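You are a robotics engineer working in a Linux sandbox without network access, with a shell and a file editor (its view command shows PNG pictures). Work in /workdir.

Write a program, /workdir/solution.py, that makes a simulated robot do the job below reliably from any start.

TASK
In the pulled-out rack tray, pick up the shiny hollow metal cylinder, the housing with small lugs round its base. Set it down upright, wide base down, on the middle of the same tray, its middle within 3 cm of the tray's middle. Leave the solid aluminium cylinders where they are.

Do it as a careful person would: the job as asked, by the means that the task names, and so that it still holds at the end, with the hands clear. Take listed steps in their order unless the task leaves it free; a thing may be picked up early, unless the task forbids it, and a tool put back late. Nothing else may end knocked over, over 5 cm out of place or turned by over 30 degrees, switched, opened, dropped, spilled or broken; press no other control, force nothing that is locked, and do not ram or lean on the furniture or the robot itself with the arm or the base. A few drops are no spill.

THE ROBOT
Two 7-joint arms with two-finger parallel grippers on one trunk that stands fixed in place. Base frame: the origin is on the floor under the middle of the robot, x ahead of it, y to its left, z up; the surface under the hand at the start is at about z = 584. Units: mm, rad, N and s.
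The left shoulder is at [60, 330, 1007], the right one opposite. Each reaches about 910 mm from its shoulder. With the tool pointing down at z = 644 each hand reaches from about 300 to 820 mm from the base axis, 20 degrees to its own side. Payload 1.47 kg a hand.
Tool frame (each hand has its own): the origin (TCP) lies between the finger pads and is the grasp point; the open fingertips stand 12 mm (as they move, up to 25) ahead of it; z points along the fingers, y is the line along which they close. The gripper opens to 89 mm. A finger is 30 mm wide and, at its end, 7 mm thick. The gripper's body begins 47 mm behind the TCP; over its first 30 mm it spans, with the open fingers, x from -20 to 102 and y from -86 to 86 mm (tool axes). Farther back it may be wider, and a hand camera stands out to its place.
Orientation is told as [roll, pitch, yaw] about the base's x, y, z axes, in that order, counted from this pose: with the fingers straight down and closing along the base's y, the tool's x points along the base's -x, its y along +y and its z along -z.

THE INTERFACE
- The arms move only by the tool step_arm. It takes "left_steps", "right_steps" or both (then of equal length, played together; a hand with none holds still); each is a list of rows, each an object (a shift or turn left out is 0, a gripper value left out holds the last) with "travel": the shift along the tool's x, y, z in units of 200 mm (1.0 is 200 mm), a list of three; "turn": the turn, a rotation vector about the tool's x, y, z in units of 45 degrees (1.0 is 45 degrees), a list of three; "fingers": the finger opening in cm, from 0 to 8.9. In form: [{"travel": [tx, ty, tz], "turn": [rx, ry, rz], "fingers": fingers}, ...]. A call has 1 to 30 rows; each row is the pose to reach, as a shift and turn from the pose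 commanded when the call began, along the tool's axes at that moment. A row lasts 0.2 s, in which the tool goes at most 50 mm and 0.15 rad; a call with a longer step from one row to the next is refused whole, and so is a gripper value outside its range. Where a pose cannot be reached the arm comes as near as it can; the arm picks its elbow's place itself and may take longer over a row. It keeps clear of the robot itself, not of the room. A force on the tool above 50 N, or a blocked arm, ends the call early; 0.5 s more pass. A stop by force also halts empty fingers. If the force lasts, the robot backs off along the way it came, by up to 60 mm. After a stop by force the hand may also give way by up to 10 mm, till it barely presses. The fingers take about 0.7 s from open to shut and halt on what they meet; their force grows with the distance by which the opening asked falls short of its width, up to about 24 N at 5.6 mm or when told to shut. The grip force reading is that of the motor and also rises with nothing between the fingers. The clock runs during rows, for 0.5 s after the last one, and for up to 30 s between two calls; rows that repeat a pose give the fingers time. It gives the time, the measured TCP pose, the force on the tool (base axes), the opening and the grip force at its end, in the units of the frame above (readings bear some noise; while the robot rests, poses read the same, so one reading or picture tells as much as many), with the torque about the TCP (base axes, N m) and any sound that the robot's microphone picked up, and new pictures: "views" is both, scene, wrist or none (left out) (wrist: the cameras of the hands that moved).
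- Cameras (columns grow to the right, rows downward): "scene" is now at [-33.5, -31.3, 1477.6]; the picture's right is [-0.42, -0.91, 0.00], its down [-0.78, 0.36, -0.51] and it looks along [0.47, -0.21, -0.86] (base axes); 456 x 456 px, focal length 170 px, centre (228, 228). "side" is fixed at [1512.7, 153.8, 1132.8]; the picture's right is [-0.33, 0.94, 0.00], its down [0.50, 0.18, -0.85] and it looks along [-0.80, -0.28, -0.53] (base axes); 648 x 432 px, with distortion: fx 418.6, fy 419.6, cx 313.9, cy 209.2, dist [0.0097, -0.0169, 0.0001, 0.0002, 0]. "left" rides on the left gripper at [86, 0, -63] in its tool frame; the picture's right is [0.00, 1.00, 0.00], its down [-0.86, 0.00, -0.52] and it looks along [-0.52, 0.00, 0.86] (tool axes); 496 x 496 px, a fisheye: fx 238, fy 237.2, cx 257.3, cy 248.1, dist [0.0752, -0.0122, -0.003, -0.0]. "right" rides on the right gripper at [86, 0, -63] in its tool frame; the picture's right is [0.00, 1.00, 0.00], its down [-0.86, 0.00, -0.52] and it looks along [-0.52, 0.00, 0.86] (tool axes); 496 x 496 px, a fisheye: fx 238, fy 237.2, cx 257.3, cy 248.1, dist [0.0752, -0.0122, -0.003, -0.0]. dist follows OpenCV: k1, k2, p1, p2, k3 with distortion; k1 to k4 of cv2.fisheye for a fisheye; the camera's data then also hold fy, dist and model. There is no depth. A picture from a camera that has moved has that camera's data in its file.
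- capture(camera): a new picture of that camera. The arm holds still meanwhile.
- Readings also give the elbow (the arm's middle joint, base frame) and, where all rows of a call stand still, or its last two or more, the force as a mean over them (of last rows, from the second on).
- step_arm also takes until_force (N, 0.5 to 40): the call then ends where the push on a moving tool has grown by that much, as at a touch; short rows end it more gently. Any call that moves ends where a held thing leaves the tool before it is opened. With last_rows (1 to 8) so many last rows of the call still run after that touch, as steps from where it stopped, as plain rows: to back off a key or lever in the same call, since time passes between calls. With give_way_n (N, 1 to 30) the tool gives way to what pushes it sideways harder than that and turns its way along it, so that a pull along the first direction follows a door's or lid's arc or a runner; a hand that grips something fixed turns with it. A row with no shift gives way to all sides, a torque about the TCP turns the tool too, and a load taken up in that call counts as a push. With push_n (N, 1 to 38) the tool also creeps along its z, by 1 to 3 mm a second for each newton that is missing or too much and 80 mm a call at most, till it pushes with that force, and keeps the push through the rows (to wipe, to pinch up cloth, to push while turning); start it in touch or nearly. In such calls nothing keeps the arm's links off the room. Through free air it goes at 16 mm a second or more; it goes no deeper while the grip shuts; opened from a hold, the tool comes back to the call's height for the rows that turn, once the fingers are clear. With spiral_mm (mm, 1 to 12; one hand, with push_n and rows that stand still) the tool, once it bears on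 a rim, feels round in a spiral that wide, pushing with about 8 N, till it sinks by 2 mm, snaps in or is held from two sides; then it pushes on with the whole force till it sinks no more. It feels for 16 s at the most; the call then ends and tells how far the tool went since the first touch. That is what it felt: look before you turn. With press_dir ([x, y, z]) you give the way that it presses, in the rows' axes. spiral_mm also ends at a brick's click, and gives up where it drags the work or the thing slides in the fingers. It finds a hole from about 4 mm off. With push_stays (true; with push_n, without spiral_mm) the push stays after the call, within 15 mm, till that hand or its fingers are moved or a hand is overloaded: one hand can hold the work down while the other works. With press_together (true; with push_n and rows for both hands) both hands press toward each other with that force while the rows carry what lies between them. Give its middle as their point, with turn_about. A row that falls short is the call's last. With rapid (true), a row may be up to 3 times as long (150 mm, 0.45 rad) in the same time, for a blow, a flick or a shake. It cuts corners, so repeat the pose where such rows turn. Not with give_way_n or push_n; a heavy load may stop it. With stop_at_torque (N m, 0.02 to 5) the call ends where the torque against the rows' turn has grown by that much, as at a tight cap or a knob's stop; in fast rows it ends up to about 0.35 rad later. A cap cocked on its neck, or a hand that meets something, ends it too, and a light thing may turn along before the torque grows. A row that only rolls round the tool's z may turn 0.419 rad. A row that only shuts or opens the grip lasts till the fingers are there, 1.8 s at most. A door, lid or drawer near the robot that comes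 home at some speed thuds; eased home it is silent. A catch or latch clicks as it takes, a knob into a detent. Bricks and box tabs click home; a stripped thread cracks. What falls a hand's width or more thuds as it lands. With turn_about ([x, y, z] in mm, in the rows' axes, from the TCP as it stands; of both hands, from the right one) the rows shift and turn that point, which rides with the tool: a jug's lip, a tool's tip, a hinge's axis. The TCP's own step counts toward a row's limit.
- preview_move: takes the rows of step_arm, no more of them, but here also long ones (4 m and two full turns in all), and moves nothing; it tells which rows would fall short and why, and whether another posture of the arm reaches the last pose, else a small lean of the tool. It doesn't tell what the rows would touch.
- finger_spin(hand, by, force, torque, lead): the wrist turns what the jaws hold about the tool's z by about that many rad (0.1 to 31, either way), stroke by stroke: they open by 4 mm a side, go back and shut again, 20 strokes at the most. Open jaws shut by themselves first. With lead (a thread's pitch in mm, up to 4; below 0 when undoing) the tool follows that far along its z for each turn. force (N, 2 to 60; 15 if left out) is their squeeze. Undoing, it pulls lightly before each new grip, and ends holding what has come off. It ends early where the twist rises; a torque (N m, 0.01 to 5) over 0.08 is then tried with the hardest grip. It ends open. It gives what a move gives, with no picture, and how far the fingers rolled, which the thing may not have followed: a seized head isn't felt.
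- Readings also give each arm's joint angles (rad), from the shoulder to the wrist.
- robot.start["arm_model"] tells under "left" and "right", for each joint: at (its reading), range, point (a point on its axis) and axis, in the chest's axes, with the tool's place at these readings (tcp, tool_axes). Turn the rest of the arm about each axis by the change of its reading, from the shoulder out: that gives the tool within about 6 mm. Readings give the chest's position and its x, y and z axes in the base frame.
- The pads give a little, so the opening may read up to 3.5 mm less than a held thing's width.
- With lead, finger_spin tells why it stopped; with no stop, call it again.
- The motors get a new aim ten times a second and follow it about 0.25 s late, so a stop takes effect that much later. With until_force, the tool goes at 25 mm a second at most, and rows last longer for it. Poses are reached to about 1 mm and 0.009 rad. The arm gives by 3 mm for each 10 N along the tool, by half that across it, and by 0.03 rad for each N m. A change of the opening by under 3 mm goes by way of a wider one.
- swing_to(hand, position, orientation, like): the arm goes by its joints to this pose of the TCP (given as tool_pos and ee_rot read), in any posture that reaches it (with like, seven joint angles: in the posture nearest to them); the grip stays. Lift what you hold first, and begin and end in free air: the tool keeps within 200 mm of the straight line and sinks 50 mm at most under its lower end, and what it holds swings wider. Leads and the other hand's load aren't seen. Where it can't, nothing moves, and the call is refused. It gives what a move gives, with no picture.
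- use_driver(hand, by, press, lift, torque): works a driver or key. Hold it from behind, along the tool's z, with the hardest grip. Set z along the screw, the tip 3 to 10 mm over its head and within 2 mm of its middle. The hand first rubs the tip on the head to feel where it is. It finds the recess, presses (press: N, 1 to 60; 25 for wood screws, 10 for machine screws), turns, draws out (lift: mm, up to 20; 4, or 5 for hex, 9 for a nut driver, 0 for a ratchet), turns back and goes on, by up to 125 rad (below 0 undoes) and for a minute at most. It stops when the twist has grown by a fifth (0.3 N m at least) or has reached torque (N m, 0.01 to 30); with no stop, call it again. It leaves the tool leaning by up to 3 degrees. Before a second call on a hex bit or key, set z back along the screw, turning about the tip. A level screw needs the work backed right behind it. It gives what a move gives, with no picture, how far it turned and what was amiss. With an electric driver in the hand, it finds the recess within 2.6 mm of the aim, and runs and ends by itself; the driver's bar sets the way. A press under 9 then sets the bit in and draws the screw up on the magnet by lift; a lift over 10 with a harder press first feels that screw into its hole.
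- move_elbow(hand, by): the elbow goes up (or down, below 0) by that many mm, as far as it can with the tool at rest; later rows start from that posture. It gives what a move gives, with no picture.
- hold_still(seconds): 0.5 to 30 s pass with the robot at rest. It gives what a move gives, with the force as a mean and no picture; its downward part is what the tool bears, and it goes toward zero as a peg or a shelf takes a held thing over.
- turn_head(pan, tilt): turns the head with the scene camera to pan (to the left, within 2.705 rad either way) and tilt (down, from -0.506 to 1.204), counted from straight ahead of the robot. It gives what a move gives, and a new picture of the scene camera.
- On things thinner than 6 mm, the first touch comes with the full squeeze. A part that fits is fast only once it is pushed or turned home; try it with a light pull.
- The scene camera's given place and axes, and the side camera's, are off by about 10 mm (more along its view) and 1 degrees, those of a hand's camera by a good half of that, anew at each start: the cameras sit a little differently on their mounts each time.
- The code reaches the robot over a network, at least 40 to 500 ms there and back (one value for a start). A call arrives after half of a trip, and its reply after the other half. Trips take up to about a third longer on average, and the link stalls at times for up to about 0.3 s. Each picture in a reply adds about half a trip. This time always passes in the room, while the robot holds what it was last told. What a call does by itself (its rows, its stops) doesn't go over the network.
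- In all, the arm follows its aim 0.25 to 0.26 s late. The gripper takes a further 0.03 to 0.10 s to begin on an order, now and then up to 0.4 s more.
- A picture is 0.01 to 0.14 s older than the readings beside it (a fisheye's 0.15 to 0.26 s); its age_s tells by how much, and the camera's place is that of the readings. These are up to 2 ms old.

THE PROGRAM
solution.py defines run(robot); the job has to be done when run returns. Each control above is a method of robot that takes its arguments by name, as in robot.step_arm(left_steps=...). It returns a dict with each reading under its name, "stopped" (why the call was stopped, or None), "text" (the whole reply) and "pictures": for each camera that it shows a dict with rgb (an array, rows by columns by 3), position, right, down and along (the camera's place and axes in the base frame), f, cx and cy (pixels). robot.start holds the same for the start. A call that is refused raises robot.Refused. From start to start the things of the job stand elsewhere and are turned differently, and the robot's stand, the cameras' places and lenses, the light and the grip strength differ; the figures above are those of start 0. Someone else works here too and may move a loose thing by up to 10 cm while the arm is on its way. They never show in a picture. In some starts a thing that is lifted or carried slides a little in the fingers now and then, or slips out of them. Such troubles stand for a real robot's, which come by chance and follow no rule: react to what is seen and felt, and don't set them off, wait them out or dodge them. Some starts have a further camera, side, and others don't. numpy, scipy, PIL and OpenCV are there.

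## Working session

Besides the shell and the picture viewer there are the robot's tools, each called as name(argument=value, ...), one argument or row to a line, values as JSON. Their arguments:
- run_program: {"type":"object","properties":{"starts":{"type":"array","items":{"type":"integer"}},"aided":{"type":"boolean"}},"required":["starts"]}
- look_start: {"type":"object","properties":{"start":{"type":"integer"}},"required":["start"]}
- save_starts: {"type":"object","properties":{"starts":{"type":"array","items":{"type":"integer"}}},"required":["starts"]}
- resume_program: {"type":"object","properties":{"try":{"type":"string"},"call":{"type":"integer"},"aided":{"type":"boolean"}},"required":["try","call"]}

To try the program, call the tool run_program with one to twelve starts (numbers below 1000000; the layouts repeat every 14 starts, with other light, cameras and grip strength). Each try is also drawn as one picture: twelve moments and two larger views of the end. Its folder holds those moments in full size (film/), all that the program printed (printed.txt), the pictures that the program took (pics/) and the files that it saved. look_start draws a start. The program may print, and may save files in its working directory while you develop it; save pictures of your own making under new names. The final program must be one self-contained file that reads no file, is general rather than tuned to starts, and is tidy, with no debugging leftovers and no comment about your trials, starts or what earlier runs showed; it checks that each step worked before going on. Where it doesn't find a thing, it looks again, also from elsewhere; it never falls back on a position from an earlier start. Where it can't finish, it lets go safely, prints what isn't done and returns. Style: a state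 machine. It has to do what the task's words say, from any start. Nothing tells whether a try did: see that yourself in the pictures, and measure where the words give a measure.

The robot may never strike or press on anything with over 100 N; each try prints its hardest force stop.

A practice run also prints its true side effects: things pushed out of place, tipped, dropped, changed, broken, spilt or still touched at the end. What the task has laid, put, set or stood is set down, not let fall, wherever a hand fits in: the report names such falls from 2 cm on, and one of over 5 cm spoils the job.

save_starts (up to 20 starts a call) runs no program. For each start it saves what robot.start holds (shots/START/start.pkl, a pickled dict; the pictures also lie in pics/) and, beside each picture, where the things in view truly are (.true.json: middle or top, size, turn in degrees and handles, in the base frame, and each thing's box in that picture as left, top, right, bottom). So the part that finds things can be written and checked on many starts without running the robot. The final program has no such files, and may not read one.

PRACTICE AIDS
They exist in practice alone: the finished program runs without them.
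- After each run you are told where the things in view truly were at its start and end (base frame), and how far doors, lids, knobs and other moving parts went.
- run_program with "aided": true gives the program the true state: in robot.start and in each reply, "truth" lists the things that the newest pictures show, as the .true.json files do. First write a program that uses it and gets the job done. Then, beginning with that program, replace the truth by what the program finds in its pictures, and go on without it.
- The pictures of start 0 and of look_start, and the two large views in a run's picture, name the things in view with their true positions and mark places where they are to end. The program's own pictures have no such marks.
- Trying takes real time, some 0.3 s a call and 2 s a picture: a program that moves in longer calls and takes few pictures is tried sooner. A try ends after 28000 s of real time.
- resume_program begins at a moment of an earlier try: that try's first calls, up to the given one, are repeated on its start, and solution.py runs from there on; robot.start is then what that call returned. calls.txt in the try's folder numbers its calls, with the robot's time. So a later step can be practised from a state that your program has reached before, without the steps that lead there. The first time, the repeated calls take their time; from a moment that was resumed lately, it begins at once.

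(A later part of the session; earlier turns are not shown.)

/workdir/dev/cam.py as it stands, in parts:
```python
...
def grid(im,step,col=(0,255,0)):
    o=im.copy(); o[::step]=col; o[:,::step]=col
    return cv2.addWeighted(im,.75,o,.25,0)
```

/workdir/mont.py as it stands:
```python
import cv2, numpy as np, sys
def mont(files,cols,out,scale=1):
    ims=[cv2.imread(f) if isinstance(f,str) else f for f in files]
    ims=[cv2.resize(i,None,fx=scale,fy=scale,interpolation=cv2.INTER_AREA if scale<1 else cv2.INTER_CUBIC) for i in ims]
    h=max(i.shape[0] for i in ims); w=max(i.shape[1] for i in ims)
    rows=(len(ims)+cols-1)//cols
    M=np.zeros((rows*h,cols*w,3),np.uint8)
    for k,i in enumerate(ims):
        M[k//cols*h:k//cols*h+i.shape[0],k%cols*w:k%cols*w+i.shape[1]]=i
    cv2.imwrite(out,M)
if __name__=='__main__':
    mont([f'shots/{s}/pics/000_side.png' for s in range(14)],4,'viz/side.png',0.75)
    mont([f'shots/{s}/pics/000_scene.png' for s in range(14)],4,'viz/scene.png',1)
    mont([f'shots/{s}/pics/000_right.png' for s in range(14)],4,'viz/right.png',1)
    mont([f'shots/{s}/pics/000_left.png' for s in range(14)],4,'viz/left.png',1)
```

```bash
cd /workdir; cat > dev/vis1.py <<'E'
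import itertools
import cv2
import numpy as np
from scipy import ndimage
from scipy.optimize import least_squares
from scipy.spatial.transform import Rotation

class Grid:
    """A level, rectangular raster in the base frame: columns along x, rows along y."""
    def __init__(self, low, high, cell):
        self.low, self.cell = np.array(low, float), cell
        xs, ys = (np.arange(a, b + cell / 2, cell) for a, b in zip(low, high))
        self.xy = np.stack(np.meshgrid(xs, ys), -1)
        self.shape = self.xy.shape[:2]
    def at_height(self, z):
        return np.dstack([self.xy, np.full(self.shape, z)])
    def to_xy(self, col_row):
        return self.low + self.cell * np.asarray(col_row, float)

class View:
    def __init__(self, picture, mount):
        self.picture, self.mount = picture, mount
        self.rgb = np.asarray(picture["rgb"], np.float32)
        self.given_place = np.array(picture["position"], float)
        self.given_axes = np.array([picture[k] for k in ("right", "down", "along")], float).T
    def pose(self, mount=None):
        mount = self.mount if mount is None else mount
        return (self.given_place + self.given_axes @ mount[:3],
                self.given_axes @ Rotation.from_rotvec(mount[3:6]).as_matrix())
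    def rays(self, points):
        place, axes = self.pose()
        return (points - place) @ axes
    def on_plane(self, rays, z, mount=None):
        place, axes = self.pose(mount)
        ways = rays @ axes.T
        return place[:2] + ways[:, :2] * ((z - place[2]) / ways[:, 2:])
    def pixels(self, rays):
        p = self.picture
        side = np.hypot(rays[..., 0], rays[..., 1]) + 1e-9
        angle = np.arctan2(side, rays[..., 2])
        scale = angle * np.polyval([*p["dist"][3::-1], 1.0], angle ** 2) / side
        return p["cx"] + p["f"] * scale * rays[..., 0], p["cy"] + p["fy"] * scale * rays[..., 1], angle
    def rectify(self, grid, z):
        points = grid.at_height(z)
        rays = self.rays(points)
        u, v, angle = self.pixels(rays)
        image = cv2.remap(self.rgb, u.astype(np.float32), v.astype(np.float32), cv2.INTER_CUBIC)
        p = self.picture
        a, b = np.abs(u - p["cx"]) / p["f"], (v - p["cy"]) / p["fy"]
        hand = (b > 0.58) | ((b > 0.08) & (a > 0.27) & (a < 0.55 + 0.8 * b))
        rows, cols = self.rgb.shape[:2]
        seen = (angle < 1.02) & (u > 2) & (u < cols - 3) & (v > 2) & (v < rows - 3) & ~hand
        reach = np.linalg.norm(rays, axis=-1)
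        blur = reach ** 1.5 / np.sqrt(max(self.pose()[0][2] - z, 1.0)) / p["f"]
        return image, seen, blur

def blur(image, sigma):
    return cv2.GaussianBlur(image, (0, 0), sigma)

def speckle_matches(views, grid, z, search):
    half = 12
    flat = []
    for view in views:
        image, seen, pixel = view.rectify(grid, z)
        log = np.log(np.maximum(image, 0) + 8)
        fine = blur(log, 0.8) - blur(log, 3)
        usable = seen & (pixel < 3.0) & (blur(np.abs(fine).mean(2), 2) < 0.12)
        flat.append((fine, ndimage.minimum_filter(usable, 2 * half + 1, mode="constant")))
    matches = []
    wide = half + search
    for i, j in itertools.combinations(range(len(views)), 2):
        both = flat[i][1] & flat[j][1]
        here, there = [], []
        for r in range(wide, grid.shape[0] - wide, 2 * half):
            for c in range(wide, grid.shape[1] - wide, 2 * half):
                if not both[r, c]:
                    continue
                patch = flat[i][0][r - half:r + half + 1, c - half:c + half + 1]
                area = flat[j][0][r - wide:r + wide + 1, c - wide:c + wide + 1]
                score = cv2.matchTemplate(area, patch, cv2.TM_CCOEFF_NORMED)
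                best, spot = peak(score)
                if best > 0.55 and (score > 0.7 * best).sum() < 25 and np.abs(spot - search).max() < search - 0.6:
                    here.append([*grid.to_xy([c, r]), z])
                    there.append([*grid.to_xy(spot - search + [c, r]), z])
        if here:
            matches.append((views[i], views[i].rays(np.array(here)), views[j], views[j].rays(np.array(there))))
    return matches

def peak(score):
    r, c = np.unravel_index(np.argmax(score), score.shape)
    spot = np.array([c, r], float)
    if 0 < r < score.shape[0] - 1 and 0 < c < score.shape[1] - 1:
        for k, (a, b, d) in enumerate((score[r, c - 1:c + 2], score[r - 1:r + 2, c])):
            spot[k] += 0.5 * (a - d) / min(a - 2 * b + d, -1e-9)
    return float(score[r, c]), spot

def calibrate(views, mount, grid, z):
    spread = np.array([4, 4, 4, 0.01, 0.01, 0.01, 10])
    prior = np.array([0, 0, 0, 0, 0, 0, z])
    for search in (16, 5):
        matches = speckle_matches(views, grid, z, search)
        def gaps(x):
            return np.concatenate([a.on_plane(ra, x[6], x) - b.on_plane(rb, x[6], x) for a, ra, b, rb in matches])
        fit = least_squares(lambda x: np.r_[gaps(x).ravel(), (x - prior) / spread], np.r_[mount, z], loss="soft_l1", f_scale=0.5, x_scale=spread)
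        mount[:], z = fit.x[:6], fit.x[6]
        e=np.linalg.norm(gaps(fit.x), axis=1)
    return z, len(e), np.median(e), np.percentile(e,90)
E
cat > dev/t1.py <<'E'
import pickle,sys,time
sys.path.insert(0,'dev'); sys.path.insert(0,'.')
from vis1 import *
np.set_printoptions(precision=2,suppress=True,linewidth=200)
out={}
for s in (1,2,3,4,6,7,8,9,10,11,12):
    L=pickle.load(open(f'runs/004_start{s}/log.pkl','rb'))
    if s in(1,2): print(np.array([l['pose'][1].T@(l['pic']['position']-l['pose'][0]) for l in L]).T)
    for idx in ([0,1,2,3],[0,1,2,3,4,5]):
        m=np.zeros(6); V=[View(L[i]['pic'],m) for i in idx]
        t=time.time()
        r=calibrate(V,m,Grid([100,-700],[1400,100],2),584)
        print(s,m[:3],np.degrees(m[3:]),np.array(r),round(time.time()-t,1))
    out[s]=(m,r[0])
pickle.dump(out,open('dev/cal004.pkl','wb'))
E
python3 dev/t1.py
```

```text
[[ 85.7   85.7   86.41  85.35  86.52  86.81  86.55  86.59  86.84  86.96  86.82  87.09  86.75]
 [  0.7    1.     0.74  -0.37  -0.69  -0.88  -0.94  -0.64  -0.6   -0.7   -0.8   -0.14  -0.76]
 [-62.1  -62.4  -61.98 -62.16 -62.17 -62.35 -62.24 -62.4  -62.48 -62.3  -62.32 -62.14 -62.55]]
1 [-7.88  0.92  5.34] [-0.06  0.01 -0.69] [580.74 192.     0.25   0.43] 0.7
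1 [-7.66  1.49  4.72] [-0.08 -0.   -0.72] [581.92 386.     0.25   0.48] 1.1
[[ 85.4   85.6   85.97  86.03  86.83  86.79  86.78  87.06  87.01  87.2   86.8   86.71  86.73]
 [  0.6    0.5    0.82  -0.51  -0.74   0.08   0.04  -0.31  -0.45  -0.32  -0.6   -0.54  -0.4 ]
 [-62.4  -62.1  -62.15 -62.33 -62.29 -62.18 -62.   -62.11 -62.12 -62.32 -62.35 -62.46 -62.43]]
2 [-8.13  3.01 -9.48] [-0.53 -0.1  -0.08] [583.7  180.     0.22   0.4 ] 0.6
2 [-7.95  3.03 -9.47] [-0.52 -0.11 -0.09] [583.72 424.     0.31   0.54] 1.2
3 [-4.08 -5.32  1.46] [-0.67  0.24 -1.17] [580.26 171.     0.38   0.66] 0.6
3 [-4.04 -1.83 -1.14] [-0.59  0.31 -1.16] [585.78 361.     0.49   1.04] 1.1
4 [ -1.21  -8.28 -10.78] [0.39 0.49 0.28] [585.01 179.     0.28   0.54] 0.6
4 [ -1.35  -8.15 -10.83] [0.39 0.51 0.29] [585.28 389.     0.27   0.53] 1.1
6 [ 7.35 -6.72 -1.42] [-0.28  0.4   0.99] [580.91 170.     0.25   0.5 ] 0.6
6 [ 7.06 -5.78 -2.03] [-0.26  0.45  0.99] [582.31 354.     0.31   0.64] 1.1
7 [ 5.81 -2.38 -6.38] [ 0.19 -0.04  0.43] [583.61 146.     0.25   0.42] 0.6
7 [ 5.61 -2.32 -6.37] [ 0.18 -0.02  0.42] [583.7  319.     0.21   0.44] 1.1
8 [0.91 3.08 1.19] [ 0.23 -0.05 -0.02] [581.33 155.     0.51   0.95] 0.6
8 [1.48 4.45 0.17] [ 0.23 -0.07 -0.07] [583.59 394.     0.86   1.83] 1.1
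9 [ 6.7  -3.48  4.03] [ 0.08 -0.03 -0.23] [584.7  193.     0.19   0.36] 0.7
9 [ 6.6  -3.84  4.19] [ 0.04 -0.03 -0.24] [584.39 386.     0.18   0.39] 1.1
10 [ 7.62 -0.63  2.52] [-0.27 -0.46 -0.12] [583.06 245.     0.24   0.47] 0.8
10 [8.29 0.39 1.54] [-0.23 -0.49 -0.16] [585.08 499.     0.33   0.72] 1.3
11 [2.4  4.97 6.68] [-0.58  0.22  0.07] [585.79 158.     0.2    0.37] 0.6
11 [2.37 3.83 7.64] [-0.6   0.19  0.07] [583.98 353.     0.25   0.48] 1.1
12 [-1.26  0.97  3.52] [-0.11 -0.17 -0.11] [584.15 194.     0.23   0.45] 0.7
12 [-1.13  0.41  3.94] [-0.14 -0.19 -0.15] [583.44 412.     0.25   0.45] 1.2
```

```bash
cd /workdir; cat > dev/t2.py <<'E'
import pickle,sys,time
sys.path.insert(0,'dev'); sys.path.insert(0,'.')
from vis1 import *
np.set_printoptions(precision=3,suppress=True,linewidth=200)
cal=pickle.load(open('dev/cal004.pkl','rb'))
def warp(r,x):
    side=np.hypot(r[:,0],r[:,1]); a=np.arctan2(side,r[:,2])
    uv=r[:,:2]*(a/side)[:,None]
    x=np.r_[x,np.zeros(11-len(x))]
    uv=uv*(1+x[7]+x[10]*a[:,None]**2)+x[8:10]
    a=np.linalg.norm(uv,axis=1)
    return np.c_[uv*(np.sin(a)/a)[:,None],np.cos(a)]
for s,(m,z) in cal.items():
    L=pickle.load(open(f'runs/004_start{s}/log.pkl','rb'))
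    V=[View(L[i]['pic'],m) for i in range(6)]
    M=speckle_matches(V,Grid([100,-700],[1400,100],2),z,5)
    for n in (8,11):
        spread=np.array([5,5,5,.01,.01,.01,10,.01,.01,.01,.01])[:n]; prior=np.zeros(n); prior[6]=584
        gaps=lambda x:np.concatenate([a.on_plane(warp(ra,x), x[6], x) - b.on_plane(warp(rb,x), x[6], x) for a, ra, b, rb in M])
        fit=least_squares(lambda x: np.r_[gaps(x).ravel(), (x - prior) / spread], np.r_[m,z,np.zeros(n-7)], loss="soft_l1", f_scale=0.5, x_scale=spread)
        x=fit.x; print(s,x[:3].round(1),np.degrees(x[3:6]).round(2),x[6].round(1),np.median(np.linalg.norm(gaps(x),axis=1)).round(2),x[7:])
E
python3 dev/t2.py
cat > dev/t3.py <<'E'
import pickle,sys,time
sys.path.insert(0,'dev'); sys.path.insert(0,'.')
from vis1 import *
from mont import mont
cal=pickle.load(open('dev/cal004.pkl','rb'))
g=Grid([120,-660],[1380,60],2.5)
ims=[]
def u8(a): 
    a=np.clip(a,0,255).astype(np.uint8)[::-1]
    return a[...,::-1].copy() if a.ndim==3 else cv2.cvtColor(a,cv2.COLOR_GRAY2BGR)
for s,i in ((8,1),(8,2),(9,1),(12,2),(4,3)):
    m,z=cal[s]; L=pickle.load(open(f'runs/004_start{s}/log.pkl','rb'))
    im,seen,px=View(L[i]['pic'],m).rectify(g,z)
    log=np.log(np.maximum(im,0)+8); red=log[...,0]-log[...,1]
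    fine=blur(red,.6)-blur(red,2.5)
    ims+=[u8(im*(0.5+0.5*seen[...,None])),u8((cv2.medianBlur(red,5)+.05)*800*seen),u8(blur(np.abs(fine),2)*6000*seen),u8((cv2.medianBlur(log[...,1],5)-3)*100*seen)]
mont(ims,4,'viz/a.png')
E
python3 dev/t3.py
```

```text
1 [-7.7  1.5  4.6] [-0.08 -0.   -0.72] 582.0 0.25 [-0.]
1 [-7.6  1.5  4.6] [-0.08  0.05 -0.72] 582.0 0.25 [-0.    -0.001  0.    -0.   ]
2 [ -8.    3.1 -10.1] [-0.52 -0.1  -0.08] 583.8 0.28 [-0.001]
2 [ -7.7   2.9 -10.2] [-0.51  0.07 -0.08] 584.0 0.28 [-0.002 -0.004  0.001  0.001]
3 [-4.  -2.  -0.1] [-0.58  0.3  -1.16] 585.3 0.48 [0.002]
3 [-3.8 -2.  -0.2] [-0.64  0.41 -1.16] 585.5 0.49 [ 0.001 -0.002 -0.001  0.001]
4 [ -1.3  -8.1 -10.7] [0.39 0.51 0.29] 585.3 0.26 [0.]
4 [ -1.2  -8.2 -10.7] [0.39 0.63 0.3 ] 585.3 0.25 [-0.    -0.002  0.     0.   ]
6 [ 7.2 -5.8 -1.1] [-0.24  0.44  0.98] 582.0 0.3 [0.002]
6 [ 7.  -5.6 -1. ] [-0.32  0.37  0.98] 582.0 0.3 [ 0.003  0.001 -0.002 -0.001]
7 [ 5.7 -2.4 -5.8] [ 0.19 -0.03  0.42] 583.6 0.21 [0.001]
7 [ 5.7 -2.3 -5.9] [0.1  0.03 0.43] 583.6 0.21 [ 0.001 -0.001 -0.001  0.001]
8 [1.5 4.4 0.3] [ 0.23 -0.07 -0.07] 583.6 0.85 [0.]
8 [1.7 5.  0.5] [ 0.05  0.15 -0.05] 583.5 0.9 [ 0.001 -0.004 -0.005 -0.001]
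9 [ 6.6 -3.8  3.9] [ 0.05 -0.03 -0.24] 584.4 0.18 [-0.001]
9 [ 6.7 -3.8  3.9] [ 0.03  0.02 -0.24] 584.4 0.18 [-0.001 -0.001 -0.     0.   ]
10 [8.3 0.4 1.2] [-0.24 -0.49 -0.15] 585.1 0.33 [-0.001]
10 [ 8.6 -0.1  1.1] [-0.14 -0.33 -0.14] 585.2 0.32 [-0.002 -0.004  0.003  0.002]
11 [2.3 3.9 6.8] [-0.61  0.2   0.07] 584.0 0.24 [-0.002]
11 [2.5 3.5 6.4] [-0.63  0.25  0.07] 584.2 0.21 [-0.004 -0.001  0.001  0.002]
12 [-1.2  0.5  3.4] [-0.14 -0.19 -0.15] 583.5 0.24 [-0.001]
12 [-1.1  0.4  3.3] [-0.15 -0.14 -0.15] 583.6 0.22 [-0.002 -0.001  0.     0.001]
```

View /workdir/viz/a.png

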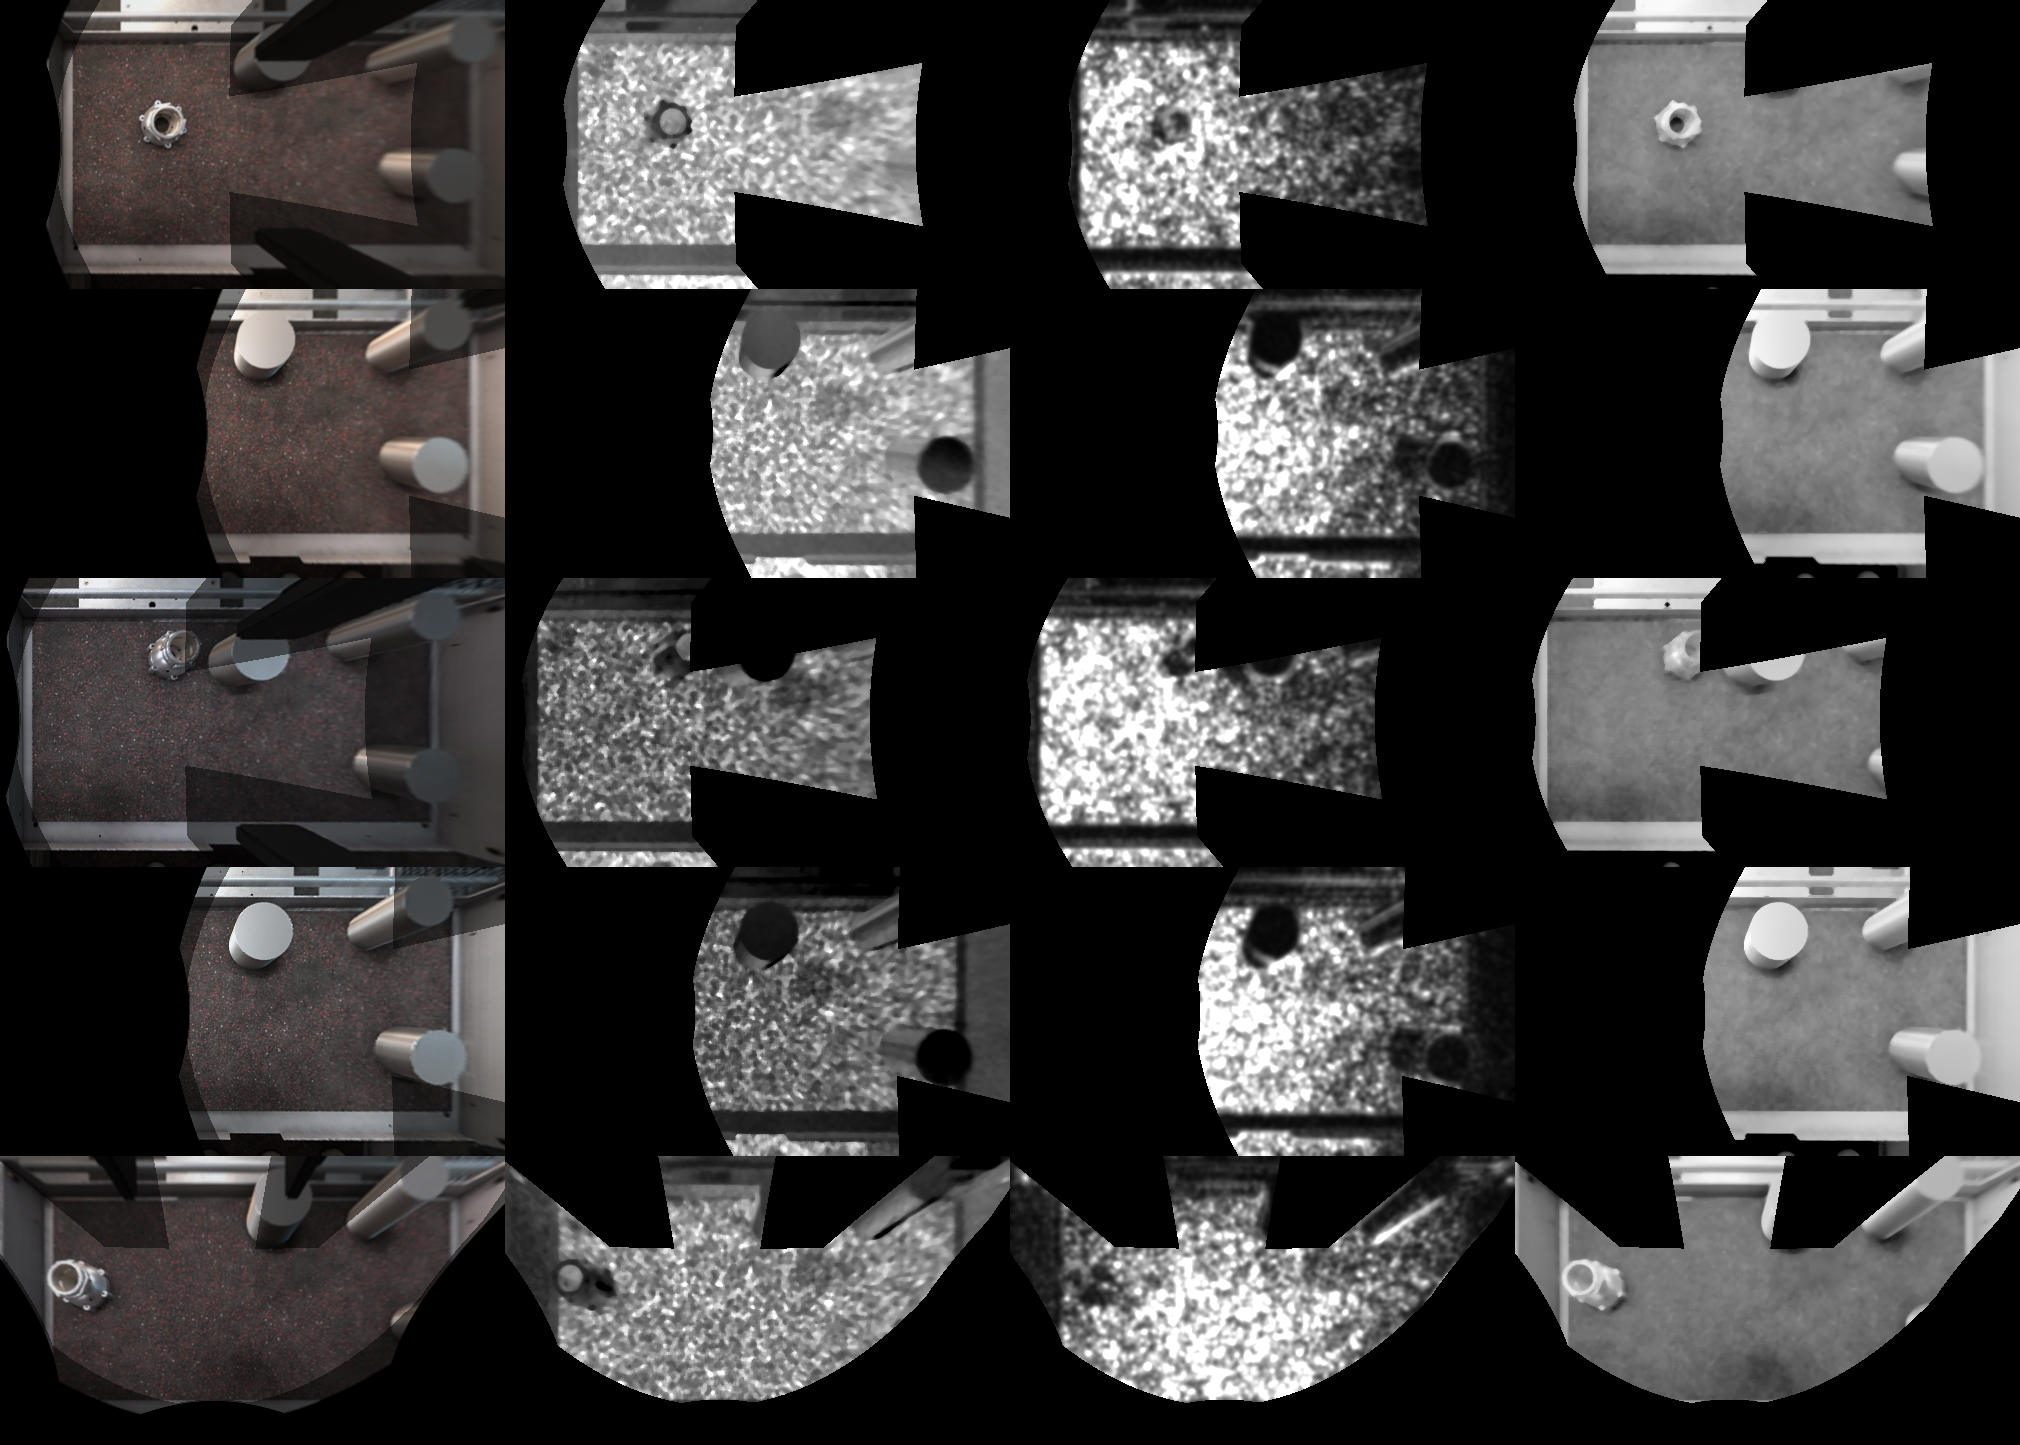

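```bash
cd /workdir; cat > dev/t4.py <<'E'
import pickle,sys,time
sys.path.insert(0,'dev'); sys.path.insert(0,'.')
from vis1 import *
from mont import mont
np.set_printoptions(precision=2,suppress=True,linewidth=220)
cal=pickle.load(open('dev/cal004.pkl','rb'))
def u8(a): 
    a=np.clip(a,0,255).astype(np.uint8)[::-1]
    return a[...,::-1].copy() if a.ndim==3 else cv2.cvtColor(a,cv2.COLOR_GRAY2BGR)
ims=[]; prof=[]; avg={z:[] for z in (14,17,20,23,50,56)}
for s,(m,z) in cal.items():
    L=pickle.load(open(f'runs/004_start{s}/log.pkl','rb'))
    for i in (5,6,12):
        h=[t for t in L[i]['truth'] if 'housing' in t['name']][0]; c=np.array(h['centre'][:2])
        if np.linalg.norm(c-L[i]['pose'][0][:2])>100: continue
        g=Grid(c-70,c+70,.5); V=View(L[i]['pic'],m)
        im,seen,px=V.rectify(g,z+56)
        if i==5: ims.append(u8(im))
        gr=im.mean(2); pol=cv2.warpPolar(gr,(140,180),(140,140),140,cv2.INTER_LINEAR)
        d=np.gradient(pol,axis=1); prof.append([np.abs(d).mean(0),d.mean(0)])
        for zz in avg:
            gr=V.rectify(g,z+zz)[0].mean(2)
            avg[zz].append(cv2.warpAffine(gr,cv2.getRotationMatrix2D((140,140),h['yaw'],1),gr.shape))
p=np.mean(prof,0); print(np.c_[np.arange(50,82)*.5,p.T[50:82]].T.round(1))
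ims.append(np.zeros_like(ims[0]))
for zz,a in avg.items():
    a=np.mean(a,0); a=np.mean([cv2.warpAffine(a,cv2.getRotationMatrix2D((140,140),k*120,1),a.shape) for k in range(3)],0)
    ims.append(u8(a)); 
    if zz<30: print(zz,(a[140+84:140+126,140]+a[140-84:140-126:-1,140]).round(0)/2)
mont(ims,6,'viz/a.png')
E
python3 dev/t4.py; grep -h '^grip' runs/004_start{8,11}/printed.txt | cut -c1-130
```

```text
[[ 25.   25.5  26.   26.5  27.   27.5  28.   28.5  29.   29.5  30.   30.5  31.   31.5  32.   32.5  33.   33.5  34.   34.5  35.   35.5  36.   36.5  37.   37.5  38.   38.5  39.   39.5  40.   40.5]
 [  3.9   3.9   4.1   4.9   6.8  10.3  14.8  18.7  21.   20.4  16.8  11.7   7.    4.    3.5   5.5   9.4  13.2  16.4  18.6  18.   15.3  13.1  11.9  11.3  10.6   9.8   9.1   8.1   7.4   7.    6.5]
 [  1.4   1.5   1.8   2.7   5.    8.8  13.6  17.9  20.3  19.7  16.   10.4   5.2   1.9  -0.4  -3.6  -7.8 -12.  -15.1 -15.7 -12.8  -8.7  -5.8  -4.6  -4.3  -4.2  -4.2  -4.2  -3.9  -3.6  -3.3  -3. ]]
14 [123.  124.  124.5 125.  125.5 126.  127.  128.5 130.  132.  133.5 134.5 135.5 135.  132.  126.5 119.  112.5 107.5 104.  101.   98.   95.5  93.   90.5  87.   84.   81.5  79.5  77.5  76.   75.   74.   73.5  73.5  73.5
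  73.5  74.   74.   74.   74.   74. ]
17 [127.  127.  127.  126.5 126.  126.5 128.  129.  130.5 131.5 133.  133.5 134.5 133.5 130.5 124.5 118.  113.  108.5 105.5 102.   98.   93.5  89.   85.   81.5  78.5  76.5  75.   74.   73.5  73.   73.   73.5  74.   74.5
  74.5  74.5  74.   73.5  73.   72.5]
20 [131.  130.5 129.5 128.5 128.  128.  128.5 129.5 130.5 131.  132.  132.5 132.5 131.5 128.  123.5 118.  113.  108.5 104.   99.   93.   87.5  83.   79.5  77.   75.5  75.   74.   74.   74.   74.   74.   74.   74.   73.5
  73.   72.5  72.   71.5  71.   70.5]
23 [134.  133.  133.  132.5 131.5 131.  130.5 130.  130.  130.  130.  130.5 131.  130.  127.  121.5 115.5 109.  103.5  98.5  93.   87.5  83.   79.5  77.   75.   73.5  73.   73.   73.5  73.5  73.5  73.   72.   71.5  71.
  70.   69.5  69.   68.5  68.5  68.5]
grip 22.8 [522.9, -249.7, 641.9] [0.005, 0.319, -2.895] F [-0.6, -0.3, 1.6] T [0.23, 0.08, -0.02] open 74.6 27.8 q [-2.316, -0.819
grip 35.4 [801.5, -296.4, 642.0] [0.0, 0.314, 3.14] F [0.6, 0.4, 0.1] T [0.0, 0.01, -0.05] open 88.3 0.0 q [-2.695, -1.45, 2.396, 
grip 25.3 [424.4, -110.6, 642.7] [0.002, 0.32, -2.957] F [-1.5, -3.1, 3.6] T [0.21, -0.04, -0.02] open 75.2 27.3 q [-2.389, -0.689
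grip 40.4 [800.2, -247.7, 642.9] [0.002, 0.314, -3.14] F [-0.1, 0.5, 0.2] T [-0.04, -0.01, -0.03] open 88.8 0.0 q [-2.707, -1.396,
```

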